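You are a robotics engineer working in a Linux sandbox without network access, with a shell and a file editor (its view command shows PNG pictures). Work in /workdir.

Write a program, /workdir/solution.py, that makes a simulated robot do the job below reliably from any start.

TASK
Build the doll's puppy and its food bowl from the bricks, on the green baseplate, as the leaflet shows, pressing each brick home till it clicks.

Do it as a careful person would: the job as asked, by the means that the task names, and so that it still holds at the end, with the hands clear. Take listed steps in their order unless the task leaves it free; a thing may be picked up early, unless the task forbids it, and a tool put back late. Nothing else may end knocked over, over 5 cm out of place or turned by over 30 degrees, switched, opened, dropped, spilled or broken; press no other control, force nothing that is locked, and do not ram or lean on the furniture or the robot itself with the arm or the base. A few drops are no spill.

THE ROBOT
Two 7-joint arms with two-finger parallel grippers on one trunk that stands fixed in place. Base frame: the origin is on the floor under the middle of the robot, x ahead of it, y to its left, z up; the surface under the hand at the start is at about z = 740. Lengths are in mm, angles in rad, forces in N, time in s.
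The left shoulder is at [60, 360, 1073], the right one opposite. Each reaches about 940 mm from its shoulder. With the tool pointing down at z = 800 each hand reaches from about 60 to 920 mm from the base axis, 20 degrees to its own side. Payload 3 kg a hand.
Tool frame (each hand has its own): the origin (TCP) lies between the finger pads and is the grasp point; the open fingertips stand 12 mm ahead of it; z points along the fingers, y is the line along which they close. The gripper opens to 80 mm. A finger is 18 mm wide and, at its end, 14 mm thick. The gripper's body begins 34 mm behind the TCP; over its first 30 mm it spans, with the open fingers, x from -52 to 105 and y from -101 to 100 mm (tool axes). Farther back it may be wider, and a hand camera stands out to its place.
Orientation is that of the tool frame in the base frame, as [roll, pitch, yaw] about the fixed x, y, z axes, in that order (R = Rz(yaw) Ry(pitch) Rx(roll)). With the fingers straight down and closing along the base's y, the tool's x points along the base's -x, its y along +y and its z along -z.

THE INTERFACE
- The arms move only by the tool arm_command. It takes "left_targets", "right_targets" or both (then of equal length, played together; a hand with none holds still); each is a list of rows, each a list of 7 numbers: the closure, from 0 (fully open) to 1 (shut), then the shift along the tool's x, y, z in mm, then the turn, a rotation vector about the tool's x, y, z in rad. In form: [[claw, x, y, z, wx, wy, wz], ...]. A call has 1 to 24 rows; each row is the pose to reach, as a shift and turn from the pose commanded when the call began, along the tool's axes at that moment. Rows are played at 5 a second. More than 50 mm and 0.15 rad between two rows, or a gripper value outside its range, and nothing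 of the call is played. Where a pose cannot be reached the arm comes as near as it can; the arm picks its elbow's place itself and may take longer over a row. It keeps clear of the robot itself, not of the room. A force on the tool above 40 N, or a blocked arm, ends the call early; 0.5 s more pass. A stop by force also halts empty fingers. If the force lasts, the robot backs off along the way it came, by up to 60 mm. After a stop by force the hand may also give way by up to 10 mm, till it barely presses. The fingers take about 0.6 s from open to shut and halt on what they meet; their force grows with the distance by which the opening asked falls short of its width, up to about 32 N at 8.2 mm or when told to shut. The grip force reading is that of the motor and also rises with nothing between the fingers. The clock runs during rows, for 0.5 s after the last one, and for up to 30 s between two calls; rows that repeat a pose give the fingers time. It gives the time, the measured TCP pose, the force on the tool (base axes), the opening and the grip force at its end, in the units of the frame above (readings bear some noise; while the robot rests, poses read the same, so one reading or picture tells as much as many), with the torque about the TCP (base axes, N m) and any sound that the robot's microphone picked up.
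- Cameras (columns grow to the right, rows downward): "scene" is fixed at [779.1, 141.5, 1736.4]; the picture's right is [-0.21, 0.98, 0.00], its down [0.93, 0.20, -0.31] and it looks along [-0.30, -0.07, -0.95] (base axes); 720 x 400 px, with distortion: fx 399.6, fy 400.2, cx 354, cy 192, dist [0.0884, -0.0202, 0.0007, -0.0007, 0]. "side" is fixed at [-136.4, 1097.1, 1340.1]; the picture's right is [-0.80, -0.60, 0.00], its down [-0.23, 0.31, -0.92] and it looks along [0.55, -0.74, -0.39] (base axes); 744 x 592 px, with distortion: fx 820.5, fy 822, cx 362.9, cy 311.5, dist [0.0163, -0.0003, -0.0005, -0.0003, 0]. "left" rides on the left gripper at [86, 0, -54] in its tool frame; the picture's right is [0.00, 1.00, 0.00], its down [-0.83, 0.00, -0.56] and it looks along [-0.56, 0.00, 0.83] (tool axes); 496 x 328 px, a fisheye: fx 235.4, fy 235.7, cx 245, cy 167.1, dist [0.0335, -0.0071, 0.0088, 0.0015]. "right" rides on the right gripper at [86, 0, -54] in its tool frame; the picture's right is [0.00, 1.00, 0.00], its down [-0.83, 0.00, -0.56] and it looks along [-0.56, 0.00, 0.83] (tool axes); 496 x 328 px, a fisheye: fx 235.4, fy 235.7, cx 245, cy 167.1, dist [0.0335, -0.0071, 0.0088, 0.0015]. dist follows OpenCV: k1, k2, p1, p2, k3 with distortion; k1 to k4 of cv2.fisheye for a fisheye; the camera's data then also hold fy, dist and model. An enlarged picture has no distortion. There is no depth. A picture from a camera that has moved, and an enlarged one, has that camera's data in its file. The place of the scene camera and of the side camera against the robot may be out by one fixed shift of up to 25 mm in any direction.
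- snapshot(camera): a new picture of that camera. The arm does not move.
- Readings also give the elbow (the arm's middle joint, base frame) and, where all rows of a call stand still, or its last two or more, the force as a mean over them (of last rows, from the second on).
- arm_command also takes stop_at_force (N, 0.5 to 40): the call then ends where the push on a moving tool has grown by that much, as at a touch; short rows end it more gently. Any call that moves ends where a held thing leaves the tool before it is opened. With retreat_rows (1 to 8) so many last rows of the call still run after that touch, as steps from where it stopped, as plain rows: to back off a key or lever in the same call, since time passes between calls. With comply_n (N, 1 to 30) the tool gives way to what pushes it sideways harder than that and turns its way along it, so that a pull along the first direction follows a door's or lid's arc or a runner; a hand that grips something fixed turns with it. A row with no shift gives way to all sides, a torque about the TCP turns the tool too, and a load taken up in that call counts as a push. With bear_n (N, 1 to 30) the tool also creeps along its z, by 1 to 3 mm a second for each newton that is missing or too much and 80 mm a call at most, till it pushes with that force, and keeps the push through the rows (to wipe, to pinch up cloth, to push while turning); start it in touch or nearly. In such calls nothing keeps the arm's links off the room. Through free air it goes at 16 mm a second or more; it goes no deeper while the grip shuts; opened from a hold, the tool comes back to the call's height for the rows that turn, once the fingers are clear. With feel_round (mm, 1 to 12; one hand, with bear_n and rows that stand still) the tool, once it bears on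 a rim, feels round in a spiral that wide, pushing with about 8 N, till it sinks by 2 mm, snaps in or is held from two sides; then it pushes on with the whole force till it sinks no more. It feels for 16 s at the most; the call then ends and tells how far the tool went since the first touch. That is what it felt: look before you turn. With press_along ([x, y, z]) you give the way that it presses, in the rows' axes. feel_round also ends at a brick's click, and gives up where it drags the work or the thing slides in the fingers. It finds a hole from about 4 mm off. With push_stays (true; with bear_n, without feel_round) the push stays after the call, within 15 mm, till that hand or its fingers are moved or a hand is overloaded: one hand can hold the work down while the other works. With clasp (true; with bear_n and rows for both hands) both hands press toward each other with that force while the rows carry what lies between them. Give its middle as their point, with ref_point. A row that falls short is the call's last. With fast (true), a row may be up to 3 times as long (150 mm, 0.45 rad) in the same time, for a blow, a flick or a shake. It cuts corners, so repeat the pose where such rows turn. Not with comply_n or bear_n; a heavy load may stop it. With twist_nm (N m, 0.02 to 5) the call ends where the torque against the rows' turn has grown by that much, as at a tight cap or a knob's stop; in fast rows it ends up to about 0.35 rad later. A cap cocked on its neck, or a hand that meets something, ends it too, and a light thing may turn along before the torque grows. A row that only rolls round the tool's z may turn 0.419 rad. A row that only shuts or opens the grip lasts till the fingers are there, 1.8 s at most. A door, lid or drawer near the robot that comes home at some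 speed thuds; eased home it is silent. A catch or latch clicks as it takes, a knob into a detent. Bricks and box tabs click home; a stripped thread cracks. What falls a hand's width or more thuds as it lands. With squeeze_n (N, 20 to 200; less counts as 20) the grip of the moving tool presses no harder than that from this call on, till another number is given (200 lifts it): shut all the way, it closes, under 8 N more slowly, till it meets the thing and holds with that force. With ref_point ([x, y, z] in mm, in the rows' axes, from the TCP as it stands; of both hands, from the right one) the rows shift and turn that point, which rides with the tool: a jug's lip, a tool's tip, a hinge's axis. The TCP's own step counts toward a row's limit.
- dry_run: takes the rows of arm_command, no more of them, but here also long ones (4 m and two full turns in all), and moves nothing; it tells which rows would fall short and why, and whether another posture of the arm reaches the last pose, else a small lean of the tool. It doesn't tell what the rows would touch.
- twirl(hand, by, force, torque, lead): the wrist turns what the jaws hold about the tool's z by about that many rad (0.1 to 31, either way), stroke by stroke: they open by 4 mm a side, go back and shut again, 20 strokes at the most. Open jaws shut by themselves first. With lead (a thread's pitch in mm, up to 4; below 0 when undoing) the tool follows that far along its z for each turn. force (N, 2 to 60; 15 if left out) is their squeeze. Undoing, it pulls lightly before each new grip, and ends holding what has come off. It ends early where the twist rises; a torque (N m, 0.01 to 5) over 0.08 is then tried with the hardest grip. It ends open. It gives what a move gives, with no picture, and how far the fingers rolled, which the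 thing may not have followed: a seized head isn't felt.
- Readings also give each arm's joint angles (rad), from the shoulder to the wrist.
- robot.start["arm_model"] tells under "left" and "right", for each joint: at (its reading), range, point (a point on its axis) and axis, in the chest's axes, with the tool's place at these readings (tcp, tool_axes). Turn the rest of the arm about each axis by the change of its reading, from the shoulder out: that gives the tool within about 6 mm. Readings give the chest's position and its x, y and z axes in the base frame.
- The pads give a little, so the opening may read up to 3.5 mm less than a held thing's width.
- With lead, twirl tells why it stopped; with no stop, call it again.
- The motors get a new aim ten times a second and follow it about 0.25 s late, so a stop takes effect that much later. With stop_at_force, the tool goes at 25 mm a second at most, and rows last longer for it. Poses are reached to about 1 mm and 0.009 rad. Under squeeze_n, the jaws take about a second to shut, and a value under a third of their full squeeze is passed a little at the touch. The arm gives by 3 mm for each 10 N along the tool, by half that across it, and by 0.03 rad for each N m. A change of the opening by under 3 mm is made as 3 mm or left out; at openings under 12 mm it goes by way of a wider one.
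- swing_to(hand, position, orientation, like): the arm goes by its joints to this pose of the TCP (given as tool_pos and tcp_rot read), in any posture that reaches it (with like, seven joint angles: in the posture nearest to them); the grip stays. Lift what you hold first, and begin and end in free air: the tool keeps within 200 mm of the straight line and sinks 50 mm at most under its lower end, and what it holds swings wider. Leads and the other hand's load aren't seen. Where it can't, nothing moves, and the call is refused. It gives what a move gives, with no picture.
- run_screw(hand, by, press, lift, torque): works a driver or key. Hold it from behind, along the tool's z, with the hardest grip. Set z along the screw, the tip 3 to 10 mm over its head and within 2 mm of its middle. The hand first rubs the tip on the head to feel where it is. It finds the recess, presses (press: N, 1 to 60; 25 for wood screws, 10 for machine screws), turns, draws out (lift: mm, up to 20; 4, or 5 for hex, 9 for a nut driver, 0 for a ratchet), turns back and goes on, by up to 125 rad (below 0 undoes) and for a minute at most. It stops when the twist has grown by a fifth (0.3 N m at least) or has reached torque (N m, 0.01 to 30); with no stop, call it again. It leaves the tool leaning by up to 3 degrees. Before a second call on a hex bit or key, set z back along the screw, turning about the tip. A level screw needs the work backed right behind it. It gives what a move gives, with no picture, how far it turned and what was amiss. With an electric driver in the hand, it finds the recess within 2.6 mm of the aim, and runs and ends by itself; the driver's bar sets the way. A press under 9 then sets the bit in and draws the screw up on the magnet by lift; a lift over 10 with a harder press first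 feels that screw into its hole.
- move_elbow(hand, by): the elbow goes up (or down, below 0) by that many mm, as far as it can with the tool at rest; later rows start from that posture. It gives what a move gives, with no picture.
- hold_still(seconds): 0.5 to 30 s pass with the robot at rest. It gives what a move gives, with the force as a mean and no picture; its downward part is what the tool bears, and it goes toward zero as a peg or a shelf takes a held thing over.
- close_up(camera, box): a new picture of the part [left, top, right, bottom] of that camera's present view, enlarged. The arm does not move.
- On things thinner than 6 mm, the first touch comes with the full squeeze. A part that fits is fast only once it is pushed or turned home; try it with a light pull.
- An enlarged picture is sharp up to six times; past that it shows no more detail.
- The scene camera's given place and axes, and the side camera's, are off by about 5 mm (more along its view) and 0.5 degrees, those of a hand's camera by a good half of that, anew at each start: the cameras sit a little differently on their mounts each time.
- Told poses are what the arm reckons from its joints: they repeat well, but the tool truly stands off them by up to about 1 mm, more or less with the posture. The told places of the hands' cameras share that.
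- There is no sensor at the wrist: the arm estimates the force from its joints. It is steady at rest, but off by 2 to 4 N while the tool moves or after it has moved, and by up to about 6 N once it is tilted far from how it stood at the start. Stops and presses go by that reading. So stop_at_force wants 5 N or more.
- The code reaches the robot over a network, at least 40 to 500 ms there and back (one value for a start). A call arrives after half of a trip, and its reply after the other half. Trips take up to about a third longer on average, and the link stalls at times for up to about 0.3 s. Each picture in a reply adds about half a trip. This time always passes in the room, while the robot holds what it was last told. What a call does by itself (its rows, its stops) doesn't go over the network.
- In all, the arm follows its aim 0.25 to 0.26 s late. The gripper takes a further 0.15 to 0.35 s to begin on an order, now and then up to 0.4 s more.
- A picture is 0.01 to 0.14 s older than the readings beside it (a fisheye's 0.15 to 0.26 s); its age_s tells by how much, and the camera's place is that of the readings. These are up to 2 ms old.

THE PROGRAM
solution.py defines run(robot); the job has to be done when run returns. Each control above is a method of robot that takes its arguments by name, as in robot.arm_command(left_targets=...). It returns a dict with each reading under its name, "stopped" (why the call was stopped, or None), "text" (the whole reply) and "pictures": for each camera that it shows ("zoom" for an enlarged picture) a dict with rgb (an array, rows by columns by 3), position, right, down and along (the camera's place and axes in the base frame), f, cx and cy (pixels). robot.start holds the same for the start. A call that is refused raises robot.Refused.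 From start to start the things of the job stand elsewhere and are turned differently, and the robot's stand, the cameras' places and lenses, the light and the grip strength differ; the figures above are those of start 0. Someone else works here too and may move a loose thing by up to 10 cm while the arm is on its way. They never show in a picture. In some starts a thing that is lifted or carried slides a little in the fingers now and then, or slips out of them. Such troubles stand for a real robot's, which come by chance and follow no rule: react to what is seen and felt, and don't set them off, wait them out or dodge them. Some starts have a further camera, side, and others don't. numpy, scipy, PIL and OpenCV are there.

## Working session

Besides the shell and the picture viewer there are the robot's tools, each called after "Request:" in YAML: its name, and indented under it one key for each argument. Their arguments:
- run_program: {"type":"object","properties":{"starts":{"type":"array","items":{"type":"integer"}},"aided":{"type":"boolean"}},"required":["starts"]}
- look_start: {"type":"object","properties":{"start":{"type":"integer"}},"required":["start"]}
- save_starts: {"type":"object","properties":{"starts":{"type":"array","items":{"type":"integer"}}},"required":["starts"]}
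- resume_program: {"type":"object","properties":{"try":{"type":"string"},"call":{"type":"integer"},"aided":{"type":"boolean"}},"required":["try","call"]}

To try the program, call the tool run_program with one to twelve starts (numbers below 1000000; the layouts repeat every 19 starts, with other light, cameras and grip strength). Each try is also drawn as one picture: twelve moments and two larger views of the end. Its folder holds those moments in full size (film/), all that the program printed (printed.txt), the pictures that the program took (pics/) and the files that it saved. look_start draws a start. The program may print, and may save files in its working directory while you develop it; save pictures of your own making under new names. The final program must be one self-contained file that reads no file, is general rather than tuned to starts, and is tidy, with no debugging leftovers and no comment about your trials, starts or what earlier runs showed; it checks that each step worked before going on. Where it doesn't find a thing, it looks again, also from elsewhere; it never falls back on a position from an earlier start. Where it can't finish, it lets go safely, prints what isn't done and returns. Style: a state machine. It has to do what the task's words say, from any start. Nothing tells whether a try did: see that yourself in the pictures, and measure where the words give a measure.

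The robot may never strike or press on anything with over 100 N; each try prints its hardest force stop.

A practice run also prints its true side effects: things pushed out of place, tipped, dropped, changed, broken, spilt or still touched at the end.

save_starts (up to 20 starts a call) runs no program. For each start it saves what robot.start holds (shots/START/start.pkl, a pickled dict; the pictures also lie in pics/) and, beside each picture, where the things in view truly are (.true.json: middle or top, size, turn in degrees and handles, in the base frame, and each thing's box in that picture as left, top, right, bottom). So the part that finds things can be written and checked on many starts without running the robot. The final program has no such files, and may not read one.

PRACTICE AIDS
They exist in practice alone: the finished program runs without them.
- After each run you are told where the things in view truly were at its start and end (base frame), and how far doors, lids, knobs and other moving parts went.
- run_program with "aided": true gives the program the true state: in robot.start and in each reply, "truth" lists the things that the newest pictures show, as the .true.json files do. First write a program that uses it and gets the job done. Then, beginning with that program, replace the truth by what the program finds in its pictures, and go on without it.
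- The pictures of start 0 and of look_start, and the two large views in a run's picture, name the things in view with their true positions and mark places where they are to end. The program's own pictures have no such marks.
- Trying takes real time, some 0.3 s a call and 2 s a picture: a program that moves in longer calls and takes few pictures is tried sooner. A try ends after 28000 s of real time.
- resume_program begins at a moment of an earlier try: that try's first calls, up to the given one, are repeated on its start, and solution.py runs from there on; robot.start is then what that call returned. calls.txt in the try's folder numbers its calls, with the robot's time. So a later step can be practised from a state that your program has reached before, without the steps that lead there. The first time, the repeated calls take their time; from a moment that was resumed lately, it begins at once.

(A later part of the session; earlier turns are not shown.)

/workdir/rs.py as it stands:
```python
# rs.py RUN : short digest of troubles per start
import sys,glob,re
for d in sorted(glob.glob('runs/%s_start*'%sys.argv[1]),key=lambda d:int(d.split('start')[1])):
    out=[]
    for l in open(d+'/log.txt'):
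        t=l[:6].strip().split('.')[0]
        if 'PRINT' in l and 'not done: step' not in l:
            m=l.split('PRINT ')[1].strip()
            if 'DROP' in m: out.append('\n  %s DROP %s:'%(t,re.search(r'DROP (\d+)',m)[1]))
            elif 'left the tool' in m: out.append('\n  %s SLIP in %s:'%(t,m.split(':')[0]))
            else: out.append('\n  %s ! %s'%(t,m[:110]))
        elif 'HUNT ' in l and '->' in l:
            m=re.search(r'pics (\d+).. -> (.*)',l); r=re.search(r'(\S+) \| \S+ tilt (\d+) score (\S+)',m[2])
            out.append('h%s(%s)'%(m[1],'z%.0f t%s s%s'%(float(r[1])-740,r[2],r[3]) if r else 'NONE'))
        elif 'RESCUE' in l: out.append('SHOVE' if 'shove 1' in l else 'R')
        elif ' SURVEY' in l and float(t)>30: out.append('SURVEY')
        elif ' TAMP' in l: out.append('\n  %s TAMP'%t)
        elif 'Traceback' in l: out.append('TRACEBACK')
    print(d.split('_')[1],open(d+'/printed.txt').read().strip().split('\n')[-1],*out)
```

Request:
run_program:
  starts: [2,8,9,10,11,12,14,15,16,17]
  aided: true

```text
start 2: the program ran to its end; ended at 1162 s after 874 calls; force stops 0; side effects: none; picture: runs/028_start2/film.png
truly, at the start (base frame, mm): green base plate middle [711.0, 8.0, 745.0], turned -90.0 degrees; white two-by-two brick middle [771.0, -171.0, 752.0], turned 79.0 degrees; white two-by-two brick middle [856.0, 62.0, 752.0], turned 59.0 degrees; orange two-by-two brick middle [536.0, 121.0, 752.0], turned -6.0 degrees; orange two-by-two brick middle [645.0, -354.0, 752.0], turned 25.0 degrees; blue two-by-two brick middle [781.0, 398.0, 752.0], turned 140.0 degrees; yellow two-by-two building tile middle [667.0, -114.0, 743.0], turned 8.0 degrees; white two-by-six building plate middle [717.0,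 308.0, 745.0], turned 63.0 degrees; orange two-by-four brick middle [587.0, -282.0, 752.0], turned 122.0 degrees; white two-by-two brick middle [861.0, -340.0, 752.0], turned 163.0 degrees; brown two-by-two building tile middle [590.0, 309.0, 743.0], turned 139.0 degrees; orange two-by-two sloped brick middle [802.0, 146.0, 752.0], turned 32.0 degrees; red two-by-two building plate middle [608.0, -53.0, 745.0], turned 5.0 degrees; white two-by-three brick middle [539.0, 38.0, 752.0], turned -88.0 degrees; orange two-by-four building plate middle [835.0, -36.0, 745.0], turned 29.0 degrees; black one-by-two building tile middle [617.0, 211.0, 743.0], turned -18.0 degrees
truly, at the end (base frame, mm): green base plate middle [708.0, 11.0, 745.0], turned -91.0 degrees; white two-by-two brick middle [709.0, 59.0, 758.0], turned -1.0 degrees; white two-by-two brick middle [707.0, -5.0, 803.0], turned 89.0 degrees; orange two-by-two brick middle [708.0, 59.0, 777.0], turned 89.0 degrees; orange two-by-two brick middle [707.0, -5.0, 854.0], turned 179.0 degrees; blue two-by-two brick middle [675.0, -53.0, 758.0], turned -1.0 degrees; yellow two-by-two building tile middle [675.0, -53.0, 769.0], turned -91.0 degrees; white two-by-six building plate middle [708.0, 27.0, 790.0], turned 89.0 degrees; orange two-by-four brick middle [708.0, 43.0, 803.0], turned 89.0 degrees; white two-by-two brick middle [708.0, -5.0, 758.0], turned -91.0 degrees; brown two-by-two building tile middle [708.0, 27.0, 814.0], turned 89.0 degrees; orange two-by-two sloped brick middle [708.0, 59.0, 822.0], turned -91.0 degrees; red two-by-two building plate middle [707.0, -5.0, 816.0], turned 89.0 degrees; white two-by-three brick middle [707.0, -13.0, 829.0], turned -91.0 degrees; orange two-by-four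 building plate middle [707.0, -5.0, 841.0], turned 179.0 degrees; black one-by-two building tile middle [707.0, -29.0, 839.0], turned -1.0 degrees
built 20 troubles 5 real 1276

start 8: the program ran to its end; ended at 1598 s after 859 calls; force stops 0; side effects: none; picture: runs/028_start8/film.png
truly, at the start (base frame, mm): green base plate middle [703.0, 174.0, 745.0], turned 174.0 degrees; white two-by-two brick middle [572.0, -162.0, 752.0], turned 76.0 degrees; white two-by-two brick middle [614.0, 272.0, 752.0], turned 71.0 degrees; orange two-by-two brick middle [584.0, 94.0, 752.0], turned -164.0 degrees; orange two-by-two brick middle [496.0, 85.0, 752.0], turned 109.0 degrees; blue two-by-two brick middle [735.0, 449.0, 752.0], turned 46.0 degrees; yellow two-by-two building tile middle [586.0, -330.0, 743.0], turned -126.0 degrees; white two-by-six building plate middle [622.0, 441.0, 745.0], turned 148.0 degrees; orange two-by-four brick middle [853.0, -199.0, 752.0], turned -73.0 degrees; white two-by-two brick middle [575.0, -58.0, 752.0], turned 156.0 degrees; brown two-by-two building tile middle [694.0, 334.0, 743.0], turned -16.0 degrees; orange two-by-two sloped brick middle [532.0, 374.0, 752.0], turned 126.0 degrees; red two-by-two building plate middle [666.0, -204.0, 745.0], turned 168.0 degrees; white two-by-three brick middle [615.0, 31.0, 752.0], turned -160.0 degrees; orange two-by-four building plate middle [691.0, -66.0, 745.0], turned -162.0 degrees; black one-by-two building tile middle [672.0, 271.0, 743.0], turned 126.0 degrees
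truly, at the end (base frame, mm): green base plate middle [818.0, 46.0, 745.0], turned 81.0 degrees; white two-by-two brick middle [572.0, -162.0, 752.0], turned 76.0 degrees; white two-by-two brick middle [811.0, -1.0, 758.0], turned 171.0 degrees; orange two-by-two brick middle [821.0, 62.0, 777.0], turned 171.0 degrees; orange two-by-two brick middle [811.0, -1.0, 777.0], turned 81.0 degrees; blue two-by-two brick middle [860.0, 105.0, 758.0], turned -99.0 degrees; yellow two-by-two building tile middle [828.0, 106.0, 754.0], turned 170.0 degrees; white two-by-six building plate middle [622.0, 441.0, 745.0], turned 148.0 degrees; orange two-by-four brick middle [853.0, -199.0, 752.0], turned -73.0 degrees; white two-by-two brick middle [821.0, 62.0, 758.0], turned 171.0 degrees; brown two-by-two building tile middle [694.0, 334.0, 743.0], turned -16.0 degrees; orange two-by-two sloped brick middle [532.0, 374.0, 752.0], turned 126.0 degrees; red two-by-two building plate middle [666.0, -204.0, 745.0], turned 168.0 degrees; white two-by-three brick middle [615.0, 31.0, 752.0], turned -160.0 degrees; orange two-by-four building plate middle [691.0, -66.0, 745.0], turned -162.0 degrees; black one-by-two building tile middle [679.0, 286.0, 743.0], turned 175.0 degrees
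built 5 troubles 31 real 1715

start 9: the program ran to its end; ended at 1425 s after 933 calls; force stops 1, the hardest at 40 N; side effects: none; picture: runs/028_start9/film.png
truly, at the start (base frame, mm): green base plate middle [620.0, 115.0, 745.0], turned 8.0 degrees; white two-by-two brick middle [718.0, -218.0, 752.0], turned 48.0 degrees; white two-by-two brick middle [612.0, 299.0, 752.0], turned -117.0 degrees; orange two-by-two brick middle [681.0, 267.0, 752.0], turned -10.0 degrees; orange two-by-two brick middle [567.0, -80.0, 752.0], turned 83.0 degrees; blue two-by-two brick middle [673.0, -57.0, 752.0], turned 39.0 degrees; yellow two-by-two building tile middle [497.0, 61.0, 743.0], turned 113.0 degrees; white two-by-six building plate middle [742.0, 313.0, 745.0], turned -91.0 degrees; orange two-by-four brick middle [724.0, -132.0, 752.0], turned -58.0 degrees; white two-by-two brick middle [781.0, -35.0, 752.0], turned -74.0 degrees; brown two-by-two building tile middle [540.0, 490.0, 743.0], turned -84.0 degrees; orange two-by-two sloped brick middle [766.0, 146.0, 752.0], turned -87.0 degrees; red two-by-two building plate middle [505.0, -285.0, 745.0], turned 179.0 degrees; white two-by-three brick middle [647.0, 21.0, 752.0], turned 179.0 degrees; orange two-by-four building plate middle [769.0, 71.0, 745.0], turned -103.0 degrees; black one-by-two building tile middle [492.0, 337.0, 743.0], turned 25.0 degrees
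truly, at the end (base frame, mm): green base plate middle [615.0, 112.0, 745.0], turned 8.0 degrees; white two-by-two brick middle [600.0, 109.0, 758.0], turned 8.0 degrees; white two-by-two brick middle [663.0, 118.0, 758.0], turned -82.0 degrees; orange two-by-two brick middle [663.0, 118.0, 777.0], turned -82.0 degrees; orange two-by-two brick middle [600.0, 109.0, 777.0], turned -172.0 degrees; blue two-by-two brick middle [548.0, 134.0, 758.0], turned -172.0 degrees; yellow two-by-two building tile middle [548.0, 134.0, 769.0], turned -82.0 degrees; white two-by-six building plate middle [631.0, 114.0, 790.0], turned 8.0 degrees; orange two-by-four brick middle [647.0, 116.0, 803.0], turned 8.0 degrees; white two-by-two brick middle [600.0, 109.0, 803.0], turned 98.0 degrees; brown two-by-two building tile middle [631.0, 114.0, 814.0], turned 8.0 degrees; orange two-by-two sloped brick middle [663.0, 118.0, 822.0], turned -172.0 degrees; red two-by-two building plate middle [600.0, 109.0, 816.0], turned -82.0 degrees; white two-by-three brick middle [592.0, 108.0, 829.0], turned -172.0 degrees; orange two-by-four building plate middle [600.0, 109.0, 867.0], turned -82.0 degrees; black one-by-two building tile middle [576.0, 106.0, 839.0], turned -82.0 degrees
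built 20 troubles 10 real 1565

start 10: the program ran to its end; ended at 2893 s after 1393 calls; force stops 1, the hardest at 40 N; side effects: none; picture: runs/028_start10/film.png
truly, at the start (base frame, mm): green base plate middle [536.0, -84.0, 745.0], turned 166.0 degrees; white two-by-two brick middle [664.0, -91.0, 752.0], turned 108.0 degrees; white two-by-two brick middle [562.0, 366.0, 752.0], turned -131.0 degrees; orange two-by-two brick middle [636.0, 87.0, 752.0], turned -145.0 degrees; orange two-by-two brick middle [480.0, -365.0, 752.0], turned 31.0 degrees; blue two-by-two brick middle [687.0, 169.0, 752.0], turned 0.0 degrees; yellow two-by-two building tile middle [540.0, -262.0, 743.0], turned 120.0 degrees; white two-by-six building plate middle [511.0, 281.0, 745.0], turned 144.0 degrees; orange two-by-four brick middle [447.0, -211.0, 752.0], turned 160.0 degrees; white two-by-two brick middle [695.0, -281.0, 752.0], turned 163.0 degrees; brown two-by-two building tile middle [500.0, 199.0, 743.0], turned -40.0 degrees; orange two-by-two sloped brick middle [463.0, 38.0, 752.0], turned 7.0 degrees; red two-by-two building plate middle [403.0, -101.0, 745.0], turned -83.0 degrees; white two-by-three brick middle [557.0, 35.0, 752.0], turned 10.0 degrees; orange two-by-four building plate middle [635.0, -398.0, 745.0], turned -38.0 degrees; black one-by-two building tile middle [500.0, 131.0, 743.0], turned -100.0 degrees
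truly, at the end (base frame, mm): green base plate middle [520.0, 9.0, 758.0], turned -150.0 degrees; white two-by-two brick middle [619.0, 73.0, 756.0], turned -70.0 degrees; white two-by-two brick middle [671.0, 34.0, 760.0], turned -60.0 degrees; orange two-by-two brick middle [591.0, 42.0, 770.0], turned -60.0 degrees; orange two-by-two brick middle [637.0, 80.0, 756.0], turned 20.0 degrees; blue two-by-two brick middle [510.0, 34.0, 781.0], turned -1.0 degrees; yellow two-by-two building tile middle [519.0, 39.0, 780.0], turned 119.0 degrees; white two-by-six building plate middle [692.0, 60.0, 757.0], turned -150.0 degrees; orange two-by-four brick middle [712.0, 58.0, 760.0], turned -150.0 degrees; white two-by-two brick middle [575.0, 32.0, 772.0], turned -60.0 degrees; brown two-by-two building tile middle [704.0, 41.0, 763.0], turned 30.0 degrees; orange two-by-two sloped brick middle [735.0, 49.0, 765.0], turned -150.0 degrees; red two-by-two building plate middle [677.0, 23.0, 763.0], turned 121.0 degrees; white two-by-three brick middle [676.0, 7.0, 768.0], turned 26.0 degrees; orange two-by-four building plate middle [635.0, -398.0, 745.0], turned -38.0 degrees; black one-by-two building tile middle [666.0, -9.0, 771.0], turned -59.0 degrees
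built 16 troubles 31 real 5321

start 11: the program ran to its end; ended at 1453 s after 903 calls; force stops 0; side effects: none; picture: runs/028_start11/film.png
truly, at the start (base frame, mm): green base plate middle [558.0, -118.0, 745.0], turned -90.0 degrees; white two-by-two brick middle [577.0, -383.0, 752.0], turned 1.0 degrees; white two-by-two brick middle [584.0, 133.0, 752.0], turned -47.0 degrees; orange two-by-two brick middle [521.0, 70.0, 752.0], turned -11.0 degrees; orange two-by-two brick middle [504.0, -333.0, 752.0], turned -69.0 degrees; blue two-by-two brick middle [681.0, 199.0, 752.0], turned 165.0 degrees; yellow two-by-two building tile middle [626.0, -446.0, 743.0], turned -104.0 degrees; white two-by-six building plate middle [432.0, 0.0, 745.0], turned -155.0 degrees; orange two-by-four brick middle [423.0, -232.0, 752.0], turned 75.0 degrees; white two-by-two brick middle [674.0, -171.0, 752.0], turned 134.0 degrees; brown two-by-two building tile middle [618.0, 34.0, 743.0], turned 69.0 degrees; orange two-by-two sloped brick middle [464.0, 224.0, 752.0], turned -13.0 degrees; red two-by-two building plate middle [425.0, -148.0, 745.0], turned -99.0 degrees; white two-by-three brick middle [661.0, -86.0, 752.0], turned -73.0 degrees; orange two-by-four building plate middle [538.0, -472.0, 745.0], turned 173.0 degrees; black one-by-two building tile middle [472.0, 77.0, 743.0], turned -69.0 degrees
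truly, at the end (base frame, mm): green base plate middle [556.0, -114.0, 745.0], turned -91.0 degrees; white two-by-two brick middle [557.0, -66.0, 758.0], turned 179.0 degrees; white two-by-two brick middle [556.0, -130.0, 758.0], turned 179.0 degrees; orange two-by-two brick middle [556.0, -130.0, 854.0], turned 89.0 degrees; orange two-by-two brick middle [557.0, -66.0, 777.0], turned 89.0 degrees; blue two-by-two brick middle [523.0, -177.0, 758.0], turned -1.0 degrees; yellow two-by-two building tile middle [523.0, -177.0, 769.0], turned -91.0 degrees; white two-by-six building plate middle [556.0, -98.0, 790.0], turned -91.0 degrees; orange two-by-four brick middle [557.0, -82.0, 803.0], turned 89.0 degrees; white two-by-two brick middle [556.0, -130.0, 803.0], turned 179.0 degrees; brown two-by-two building tile middle [557.0, -98.0, 814.0], turned 89.0 degrees; orange two-by-two sloped brick middle [557.0, -66.0, 822.0], turned -91.0 degrees; red two-by-two building plate middle [556.0, -130.0, 816.0], turned -1.0 degrees; white two-by-three brick middle [556.0, -138.0, 829.0], turned -91.0 degrees; orange two-by-four building plate middle [557.0, -130.0, 867.0], turned -1.0 degrees; black one-by-two building tile middle [556.0, -154.0, 839.0], turned -1.0 degrees
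built 20 troubles 9 real 1499

start 12: the program ran to its end; ended at 1898 s after 1055 calls; force stops 0; side effects: puppy on the floor; picture: runs/028_start12/film.png
truly, at the start (base frame, mm): green base plate middle [532.0, 93.0, 745.0], turned 83.0 degrees; white two-by-two brick middle [604.0, -152.0, 752.0], turned -57.0 degrees; white two-by-two brick middle [485.0, 265.0, 752.0], turned 6.0 degrees; orange two-by-two brick middle [432.0, 467.0, 752.0], turned 30.0 degrees; orange two-by-two brick middle [686.0, 122.0, 752.0], turned -31.0 degrees; blue two-by-two brick middle [711.0, -19.0, 752.0], turned -5.0 degrees; yellow two-by-two building tile middle [410.0, -227.0, 743.0], turned -34.0 degrees; white two-by-six building plate middle [525.0, 418.0, 745.0], turned -138.0 degrees; orange two-by-four brick middle [508.0, -265.0, 752.0], turned -6.0 degrees; white two-by-two brick middle [580.0, -229.0, 752.0], turned -85.0 degrees; brown two-by-two building tile middle [429.0, 219.0, 743.0], turned 135.0 degrees; orange two-by-two sloped brick middle [630.0, 155.0, 752.0], turned -90.0 degrees; red two-by-two building plate middle [499.0, -144.0, 745.0], turned -131.0 degrees; white two-by-three brick middle [492.0, -43.0, 752.0], turned -131.0 degrees; orange two-by-four building plate middle [611.0, -76.0, 745.0], turned -168.0 degrees; black one-by-two building tile middle [690.0, 267.0, 743.0], turned 83.0 degrees
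truly, at the end (base frame, mm): green base plate middle [530.0, 93.0, 745.0], turned 83.0 degrees; white two-by-two brick middle [528.0, 77.0, 758.0], turned 83.0 degrees; white two-by-two brick middle [536.0, 141.0, 758.0], turned -97.0 degrees; orange two-by-two brick middle [432.0, 467.0, 752.0], turned 30.0 degrees; orange two-by-two brick middle [528.0, 77.0, 777.0], turned 173.0 degrees; blue two-by-two brick middle [491.0, 33.0, 758.0], turned -7.0 degrees; yellow two-by-two building tile middle [491.0, 33.0, 769.0], turned 173.0 degrees; white two-by-six building plate middle [532.0, 109.0, 790.0], turned 83.0 degrees; orange two-by-four brick middle [534.0, 125.0, 803.0], turned 83.0 degrees; white two-by-two brick middle [528.0, 77.0, 803.0], turned -7.0 degrees; brown two-by-two building tile middle [532.0, 109.0, 814.0], turned 83.0 degrees; orange two-by-two sloped brick middle [64.0, -325.0, 12.0], turned 37.0 degrees; red two-by-two building plate middle [528.0, 77.0, 816.0], turned -97.0 degrees; white two-by-three brick middle [492.0, -43.0, 752.0], turned -131.0 degrees; orange two-by-four building plate middle [611.0, -76.0, 745.0], turned -168.0 degrees; black one-by-two building tile middle [690.0, 267.0, 743.0], turned 83.0 degrees
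built 11 troubles 6 real 2075

start 14: the program ran to its end; ended at 1479 s after 782 calls; force stops 0; side effects: none; picture: runs/028_start14/film.png
truly, at the start (base frame, mm): green base plate middle [546.0, 91.0, 745.0], turned -93.0 degrees; white two-by-two brick middle [474.0, -192.0, 752.0], turned -168.0 degrees; white two-by-two brick middle [451.0, 446.0, 752.0], turned -169.0 degrees; orange two-by-two brick middle [523.0, 492.0, 752.0], turned -134.0 degrees; orange two-by-two brick middle [537.0, -249.0, 752.0], turned -94.0 degrees; blue two-by-two brick middle [492.0, 298.0, 752.0], turned -126.0 degrees; yellow two-by-two building tile middle [449.0, -73.0, 743.0], turned -70.0 degrees; white two-by-six building plate middle [699.0, 335.0, 745.0], turned -163.0 degrees; orange two-by-four brick middle [388.0, -22.0, 752.0], turned -80.0 degrees; white two-by-two brick middle [429.0, -278.0, 752.0], turned -111.0 degrees; brown two-by-two building tile middle [654.0, 410.0, 743.0], turned 172.0 degrees; orange two-by-two sloped brick middle [599.0, 414.0, 752.0], turned 122.0 degrees; red two-by-two building plate middle [645.0, 139.0, 745.0], turned 38.0 degrees; white two-by-three brick middle [589.0, 309.0, 752.0], turned 164.0 degrees; orange two-by-four building plate middle [537.0, -98.0, 745.0], turned -4.0 degrees; black one-by-two building tile middle [443.0, 80.0, 743.0], turned 98.0 degrees
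truly, at the end (base frame, mm): green base plate middle [545.0, 92.0, 745.0], turned -94.0 degrees; white two-by-two brick middle [546.0, 108.0, 758.0], turned 176.0 degrees; white two-by-two brick middle [451.0, 446.0, 752.0], turned -169.0 degrees; orange two-by-two brick middle [523.0, 492.0, 752.0], turned -134.0 degrees; orange two-by-two brick middle [546.0, 108.0, 777.0], turned 176.0 degrees; blue two-by-two brick middle [581.0, 154.0, 758.0], turned -94.0 degrees; yellow two-by-two building tile middle [406.0, -141.0, 743.0], turned 59.0 degrees; white two-by-six building plate middle [699.0, 335.0, 745.0], turned -163.0 degrees; orange two-by-four brick middle [388.0, -22.0, 752.0], turned -80.0 degrees; white two-by-two brick middle [541.0, 44.0, 758.0], turned -94.0 degrees; brown two-by-two building tile middle [654.0, 410.0, 743.0], turned 172.0 degrees; orange two-by-two sloped brick middle [599.0, 414.0, 752.0], turned 122.0 degrees; red two-by-two building plate middle [645.0, 139.0, 745.0], turned 38.0 degrees; white two-by-three brick middle [589.0, 309.0, 752.0], turned 164.0 degrees; orange two-by-four building plate middle [537.0, -98.0, 745.0], turned -4.0 degrees; black one-by-two building tile middle [443.0, 80.0, 743.0], turned 98.0 degrees
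built 5 troubles 31 real 1345

start 15: the program ran to its end; ended at 1614 s after 1074 calls; force stops 0; side effects: none; picture: runs/028_start15/film.png
truly, at the start (base frame, mm): green base plate middle [650.0, 68.0, 745.0], turned 83.0 degrees; white two-by-two brick middle [514.0, -95.0, 752.0], turned -176.0 degrees; white two-by-two brick middle [631.0, 359.0, 752.0], turned 101.0 degrees; orange two-by-two brick middle [852.0, 261.0, 752.0], turned 155.0 degrees; orange two-by-two brick middle [762.0, -128.0, 752.0], turned 94.0 degrees; blue two-by-two brick middle [663.0, 201.0, 752.0], turned -153.0 degrees; yellow two-by-two building tile middle [591.0, -103.0, 743.0], turned 59.0 degrees; white two-by-six building plate middle [767.0, 326.0, 745.0], turned -169.0 degrees; orange two-by-four brick middle [766.0, 106.0, 752.0], turned -81.0 degrees; white two-by-two brick middle [518.0, 12.0, 752.0], turned 78.0 degrees; brown two-by-two building tile middle [646.0, 530.0, 743.0], turned -51.0 degrees; orange two-by-two sloped brick middle [547.0, 431.0, 752.0], turned -117.0 degrees; red two-by-two building plate middle [781.0, 234.0, 745.0], turned 144.0 degrees; white two-by-three brick middle [872.0, 372.0, 752.0], turned -178.0 degrees; orange two-by-four building plate middle [750.0, -20.0, 745.0], turned 110.0 degrees; black one-by-two building tile middle [608.0, 259.0, 743.0], turned 116.0 degrees
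truly, at the end (base frame, mm): green base plate middle [642.0, 70.0, 745.0], turned 82.0 degrees; white two-by-two brick middle [639.0, 55.0, 758.0], turned 82.0 degrees; white two-by-two brick middle [639.0, 55.0, 803.0], turned -8.0 degrees; orange two-by-two brick middle [640.0, 55.0, 854.0], turned -8.0 degrees; orange two-by-two brick middle [639.0, 55.0, 777.0], turned 172.0 degrees; blue two-by-two brick middle [601.0, 12.0, 758.0], turned 82.0 degrees; yellow two-by-two building tile middle [601.0, 12.0, 769.0], turned 172.0 degrees; white two-by-six building plate middle [644.0, 86.0, 790.0], turned -98.0 degrees; orange two-by-four brick middle [646.0, 102.0, 803.0], turned 82.0 degrees; white two-by-two brick middle [649.0, 118.0, 758.0], turned -8.0 degrees; brown two-by-two building tile middle [644.0, 86.0, 814.0], turned -98.0 degrees; orange two-by-two sloped brick middle [649.0, 118.0, 822.0], turned -98.0 degrees; red two-by-two building plate middle [640.0, 55.0, 816.0], turned 172.0 degrees; white two-by-three brick middle [639.0, 47.0, 829.0], turned 82.0 degrees; orange two-by-four building plate middle [640.0, 55.0, 867.0], turned -8.0 degrees; black one-by-two building tile middle [636.0, 31.0, 839.0], turned 171.0 degrees
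built 20 troubles 13 real 1685

start 16: the program ran to its end; ended at 1608 s after 953 calls; force stops 0; side effects: none; picture: runs/028_start16/film.png
truly, at the start (base frame, mm): green base plate middle [680.0, 70.0, 745.0], turned 172.0 degrees; white two-by-two brick middle [645.0, -144.0, 752.0], turned -160.0 degrees; white two-by-two brick middle [456.0, 128.0, 752.0], turned -84.0 degrees; orange two-by-two brick middle [674.0, 166.0, 752.0], turned -160.0 degrees; orange two-by-two brick middle [441.0, -315.0, 752.0], turned -33.0 degrees; blue two-by-two brick middle [631.0, 416.0, 752.0], turned -55.0 degrees; yellow two-by-two building tile middle [590.0, -110.0, 743.0], turned 13.0 degrees; white two-by-six building plate middle [818.0, 266.0, 745.0], turned 89.0 degrees; orange two-by-four brick middle [492.0, 62.0, 752.0], turned -97.0 degrees; white two-by-two brick middle [712.0, -264.0, 752.0], turned -68.0 degrees; brown two-by-two building tile middle [449.0, 470.0, 743.0], turned 130.0 degrees; orange two-by-two sloped brick middle [742.0, -33.0, 752.0], turned -155.0 degrees; red two-by-two building plate middle [512.0, -292.0, 745.0], turned -124.0 degrees; white two-by-three brick middle [446.0, 301.0, 752.0], turned 62.0 degrees; orange two-by-four building plate middle [479.0, -230.0, 745.0], turned -164.0 degrees; black one-by-two building tile middle [607.0, 351.0, 743.0], turned -27.0 degrees
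truly, at the end (base frame, mm): green base plate middle [679.0, 69.0, 745.0], turned 174.0 degrees; white two-by-two brick middle [663.0, 70.0, 758.0], turned -6.0 degrees; white two-by-two brick middle [727.0, 64.0, 758.0], turned -6.0 degrees; orange two-by-two brick middle [663.0, 70.0, 777.0], turned -6.0 degrees; orange two-by-two brick middle [663.0, 70.0, 854.0], turned 84.0 degrees; blue two-by-two brick middle [619.0, 107.0, 758.0], turned -6.0 degrees; yellow two-by-two building tile middle [619.0, 107.0, 769.0], turned 84.0 degrees; white two-by-six building plate middle [695.0, 67.0, 790.0], turned 174.0 degrees; orange two-by-four brick middle [711.0, 65.0, 803.0], turned -6.0 degrees; white two-by-two brick middle [663.0, 70.0, 803.0], turned 84.0 degrees; brown two-by-two building tile middle [695.0, 67.0, 814.0], turned -96.0 degrees; orange two-by-two sloped brick middle [727.0, 64.0, 822.0], turned 174.0 degrees; red two-by-two building plate middle [663.0, 70.0, 816.0], turned -6.0 degrees; white two-by-three brick middle [655.0, 71.0, 829.0], turned 174.0 degrees; orange two-by-four building plate middle [663.0, 70.0, 867.0], turned -96.0 degrees; black one-by-two building tile middle [639.0, 73.0, 839.0], turned -96.0 degrees
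built 20 troubles 10 real 1611

start 17: the program ran to its end; ended at 1394 s after 958 calls; force stops 0; side effects: none; picture: runs/028_start17/film.png
truly, at the start (base frame, mm): green base plate middle [528.0, -7.0, 745.0], turned 7.0 degrees; white two-by-two brick middle [391.0, -21.0, 752.0], turned 132.0 degrees; white two-by-two brick middle [477.0, 337.0, 752.0], turned -63.0 degrees; orange two-by-two brick middle [635.0, 329.0, 752.0], turned -108.0 degrees; orange two-by-two brick middle [411.0, -151.0, 752.0], turned 28.0 degrees; blue two-by-two brick middle [616.0, 251.0, 752.0], turned -134.0 degrees; yellow two-by-two building tile middle [676.0, -297.0, 743.0], turned -92.0 degrees; white two-by-six building plate middle [655.0, 153.0, 745.0], turned -50.0 degrees; orange two-by-four brick middle [564.0, -169.0, 752.0], turned -127.0 degrees; white two-by-two brick middle [671.0, 46.0, 752.0], turned -159.0 degrees; brown two-by-two building tile middle [522.0, 198.0, 743.0], turned 125.0 degrees; orange two-by-two sloped brick middle [459.0, 277.0, 752.0], turned -171.0 degrees; red two-by-two building plate middle [649.0, -172.0, 745.0], turned 34.0 degrees; white two-by-three brick middle [721.0, 433.0, 752.0], turned 11.0 degrees; orange two-by-four building plate middle [517.0, 94.0, 745.0], turned -173.0 degrees; black one-by-two building tile middle [529.0, 282.0, 743.0], turned -127.0 degrees
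truly, at the end (base frame, mm): green base plate middle [527.0, -5.0, 745.0], turned 9.0 degrees; white two-by-two brick middle [511.0, -8.0, 803.0], turned 99.0 degrees; white two-by-two brick middle [574.0, 3.0, 758.0], turned -81.0 degrees; orange two-by-two brick middle [511.0, -8.0, 854.0], turned -81.0 degrees; orange two-by-two brick middle [574.0, 3.0, 777.0], turned 99.0 degrees; blue two-by-two brick middle [458.0, 16.0, 758.0], turned -171.0 degrees; yellow two-by-two building tile middle [458.0, 16.0, 769.0], turned 9.0 degrees; white two-by-six building plate middle [543.0, -3.0, 790.0], turned 9.0 degrees; orange two-by-four brick middle [558.0, 0.0, 803.0], turned 9.0 degrees; white two-by-two brick middle [511.0, -8.0, 758.0], turned 99.0 degrees; brown two-by-two building tile middle [543.0, -3.0, 814.0], turned -171.0 degrees; orange two-by-two sloped brick middle [574.0, 2.0, 822.0], turned -171.0 degrees; red two-by-two building plate middle [511.0, -8.0, 816.0], turned -171.0 degrees; white two-by-three brick middle [503.0, -9.0, 829.0], turned -171.0 degrees; orange two-by-four building plate middle [511.0, -8.0, 841.0], turned 99.0 degrees; black one-by-two building tile middle [488.0, -12.0, 840.0], turned -81.0 degrees
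built 20 troubles 9 real 1490
```

```bash
cd /workdir; python3 rs.py 028 | cut -c1-330 | awk '/^start/{n=0} {n++; if(n<17) print}'
```

```text
start2 built 20 troubles 5 real 1276 
  422 DROP 8: h123(z0 t0 s0.77) 
  578 DROP 11: h163(z0 t0 s0.74) 
  864 DROP 16: h229(z0 t0 s0.77) 
  961 ! reach: the brown 1x2 brick is not where it was 
  1026 DROP 18: h264(z0 t0 s0.71)
start8 built 5 troubles 31 real 1715 
  47 DROP 0: h34(z0 t0 s0.67) 
  223 DROP 4: h87(z0 t0 s0.78) 
  316 DROP 5: h107(z12 t3 s0.67) R 
  370 ! grasp: the fingers did not close on the yellow 2x2 tile h115(z11 t1 s0.77) R 
  418 ! grasp: the fingers did not close on the yellow 2x2 tile h123(z12 t5 s0.64) R 
  463 ! grasp: the fingers did not close on the yellow 2x2 tile h131(z11 t1 s0.73) R 
  509 ! grasp: the fingers did not close on the yellow 2x2 tile h139(z12 t1 s0.74) R 
  557 ! grasp: the fingers did not close on the yellow 2x2 tile h147(z12 t2 s0.67) R 
  601 ! grasp: the fingers did not close on the yellow 2x2 tile h155(z11 t3 s0.75) R 
  648 ! grasp: the fingers did not close on the yellow 2x2 tile h163(z11 t1 s0.78) R 
  694 ! grasp: the fingers did not close on the yellow 2x2 tile h171(z11 t1 s0.69) R 
  735 ! grasp: the fingers did not close on the yellow 2x2 tile h179(z12 t1 s0.75) R 
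  780 ! grasp: the fingers did not close on the yellow 2x2 tile h187(z11 t2 s0.72) R 
  826 ! grasp: the fingers did not close on the yellow 2x2 tile h195(z11 t1 s0.71) R 
  867 ! grasp: the fingers did not close on the yellow 2x2 tile h203(z11 t0 s0.69) R 
start9 built 20 troubles 10 real 1565 
  98 SLIP in approach: h44(z0 t0 s0.77) 
  186 DROP 2: h64(z0 t0 s0.72) 
  515 SLIP in approach: h137(z0 t0 s0.76) 
  613 DROP 9: h157(z0 t0 s0.77) 
  682 ! press: the left hand was stopped in row 4 (left hand): the force on the tool passed its limit at 40 N (the rea 
  909 DROP 13: h220(z0 t0 s0.78) 
  1012 DROP 14: h240(z1 t4 s0.62) R h244(z-0 t3 s0.77) R h248(z0 t0 s0.77)
start10 built 16 troubles 31 real 5321 
  179 DROP 3: h88(z0 t0 s0.76) 
  304 DROP 5: h118(z0 t0 s0.77) 
  389 DROP 6: h138(z14 t21 s0.58) R h142(z0 t0 s0.68) 
  700 DROP 11: h202(z0 t0 s0.63) 
  799 DROP 12: h222(z0 t0 s0.68) 
  1005 SLIP in approach: h275(z8 t91 s0.57) R h279(z25 t92 s0.50) R h283(NONE) SURVEY SURVEY h335(NONE) h339(NONE) h343(NONE) h347(NONE) h351(NONE) SURVEY h379(NONE) h383(NONE) h387(NONE) h391(z37 t105 s0.42) 
  1673 ! approach: the baseplate is not where it was pic 397:0.09 
  1686 ! approach: the baseplate is not where it was pic 402:0.09 
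  1700 DROP 16: h411(z0 t0 s0.64) 
  1803 ! slide: the left hand was stopped in row 11 (left hand): the force on the tool passed its limit at 40 N (the re 
  1906 ! approach: the baseplate is not where it was pic 425:0.09 
  1919 ! approach: the baseplate is not where it was pic 430:0.09 
  1925 SLIP in recover: h435(z7 t91 s0.59) R h439(z7 t88 s0.59) R h443(z7 t89 s0.63) R h447(z7 t89 s0.58) R h451(z8 t88 s0.59) R h455(z8 t90 s0.63) R h459(z8 t89 s0.56) R h463(z7 t89 s0.56) R h467(z8 t90 s0.61) R h471(z7 t89 s0.58) R h475(z7 t88 s0.55) R h479(z8 t90 s0.59) R h483(z8 t91 s0.68) R h487(z7 t89 s0.55) R 
  2893 ! not done: 6 of the pieces did not click home
start11 built 20 troubles 9 real 1499 
  57 DROP 0: h34(z0 t0 s0.67) 
  354 DROP 5: h97(z0 t0 s0.72) 
  476 DROP 7: h127(z0 t0 s0.74) 
  668 DROP 10: h167(z0 t0 s0.66) 
  762 DROP 11: h187(z24 t1 s0.70) R h191(z0 t0 s0.72) 
  938 DROP 12: h211(z0 t0 s0.72) 
  1040 DROP 13: h231(z100 t4 s0.62) R h235(z0 t0 s0.77)
start12 built 11 troubles 6 real 2075 
  240 DROP 4: h79(z0 t0 s0.75) 
  329 DROP 5: h99(z0 t0 s0.71) 
  414 SLIP in approach: h119(z0 t0 s0.83) 
  541 DROP 8: h147(z0 t0 s0.73) 
  603 TAMP 
  657 DROP 10: h178(z0 t0 s0.73) 
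  772 DROP 11: h201(NONE) SURVEY SURVEY h253(NONE) h257(NONE) h261(NONE) h265(NONE) h269(NONE) SURVEY h297(NONE) h301(NONE) h305(NONE) h309(NONE) h313(NONE) SURVEY h341(NONE) h345(NONE) h349(NONE) h353(NONE) h357(NONE) SURVEY h385(NONE) h389(NONE) h393(NONE) h397(NONE) h401(NONE) SURVEY h429(NONE) h433(NONE) h437(NONE) h441(NONE
  1862 ! no orange sloped brick can be found and taken
start14 built 5 troubles 31 real 1345 
  74 DROP 1: h43(z0 t0 s0.78) 
  174 DROP 3: h73(z0 t0 s0.65) 
  279 DROP 5: h103(z7 t179 s0.78) R h107(z7 t180 s0.76) R h111(z7 t180 s0.78) R h115(z7 t180 s0.76) R h119(z6 t180 s0.78) R h123(z6 t180 s0.78) R h127(z7 t180 s0.78) R h131(z7 t180 s0.77) R h135(z7 t180 s0.78) R h139(z6 t180 s0.77) R h143(z7 t180 s0.76) R h147(z7 t180 s0.78) R h151(z7 t180 s0.78) R h155(z7 t180 s0.76) R h159(z7 
start15 built 20 troubles 13 real 1685 
  53 DROP 0: h34(z0 t0 s0.81) 
  189 DROP 2: h64(z0 t0 s0.81) 
  274 DROP 3: h84(z0 t0 s0.75) 
  438 DROP 6: h124(z0 t0 s0.79) 
  610 DROP 8: h157(z0 t0 s0.75) 
  763 DROP 10: h190(z0 t0 s0.79) 
  980 DROP 14: h243(z1 t4 s0.78) R h247(z0 t0 s0.74) 
  1193 ! press: the puppy is not where it was pic 280:0.77 280:0.31 
  1213 ! approach: the baseplate is not where it was pic 285:0.40 
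  1257 ! verify: the brown 1x2 brick does not sit on its seat pic 297:0.66 297:0.24 h302(z9 t91 s0.66) R h306(z8 t90 s0.63) R h310(z0 t0 s0.73)
start16 built 20 troubles 10 real 1611 
  149 DROP 2: h54(z4 t9 s0.72) R h58(z0 t0 s0.82) 
  254 ! reach: the orange 2x2 brick is not where it was 
  386 DROP 4: h93(z0 t0 s0.78) h175(z0 t0 s0.80) h184(z0 t0 s0.74) 
  973 DROP 11: h194(z0 t0 s0.80) 
  1284 DROP 16: h254(z0 t0 s0.76) 
  1386 DROP 17: h274(z0 t0 s0.77) 
  1526 DROP 19: h303(z0 t0 s0.76)
start17 built 20 troubles 9 real 1490 
  94 DROP 0: h58(z3 t11 s0.68) R h62(z0 t0 s0.70) 
  227 DROP 1: h82(z0 t0 s0.68) 
  354 DROP 3: h112(z0 t0 s0.80) 
  445 DROP 4: h132(z0 t0 s0.72) 
  539 DROP 5: h152(z0 t0 s0.73) 
  676 DROP 7: h182(z0 t0 s0.80) 
  811 DROP 9: h212(z0 t0 s0.73) 
  1243 ! reach: the orange 2x4 plate is not where it was
```

```bash
cd /workdir && ls && wc -l src/*.py
```

```text
__pycache__
b1.py
b2.py
b3.py
base.py
build.sh
cases.py
d1.py
d10.py
d11.py
d12.py
d13.py
d14.py
d15.py
d16.py
d17.py
d18.py
d19.py
d2.py
d20.py
d21.py
d22.py
d3.py
d4.py
d5.py
d6.py
d7.py
d8.py
d9.py
dv.py
e1.py
e2.py
e3.py
e4.py
e5.py
ed.py
ev.py
l1.py
l2.py
ld.py
mkres.py
mont.py
pics
raw.py
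rs.py
runs
shots
show.py
solution.py
src
src_018
src_019
src_022
src_028
st1.py
st2.py
start0
v
x0.py
x1.py
x2.py
x3.py
x4.py
x5.py
xr.py
   298 src/a_model.py
   203 src/b_vision.py
   281 src/c_finding.py
   132 src/c_strays.py
   223 src/d_arm.py
   445 src/e_planning.py
   495 src/f_builder.py
   115 src/z_dev.py
  2192 total
```

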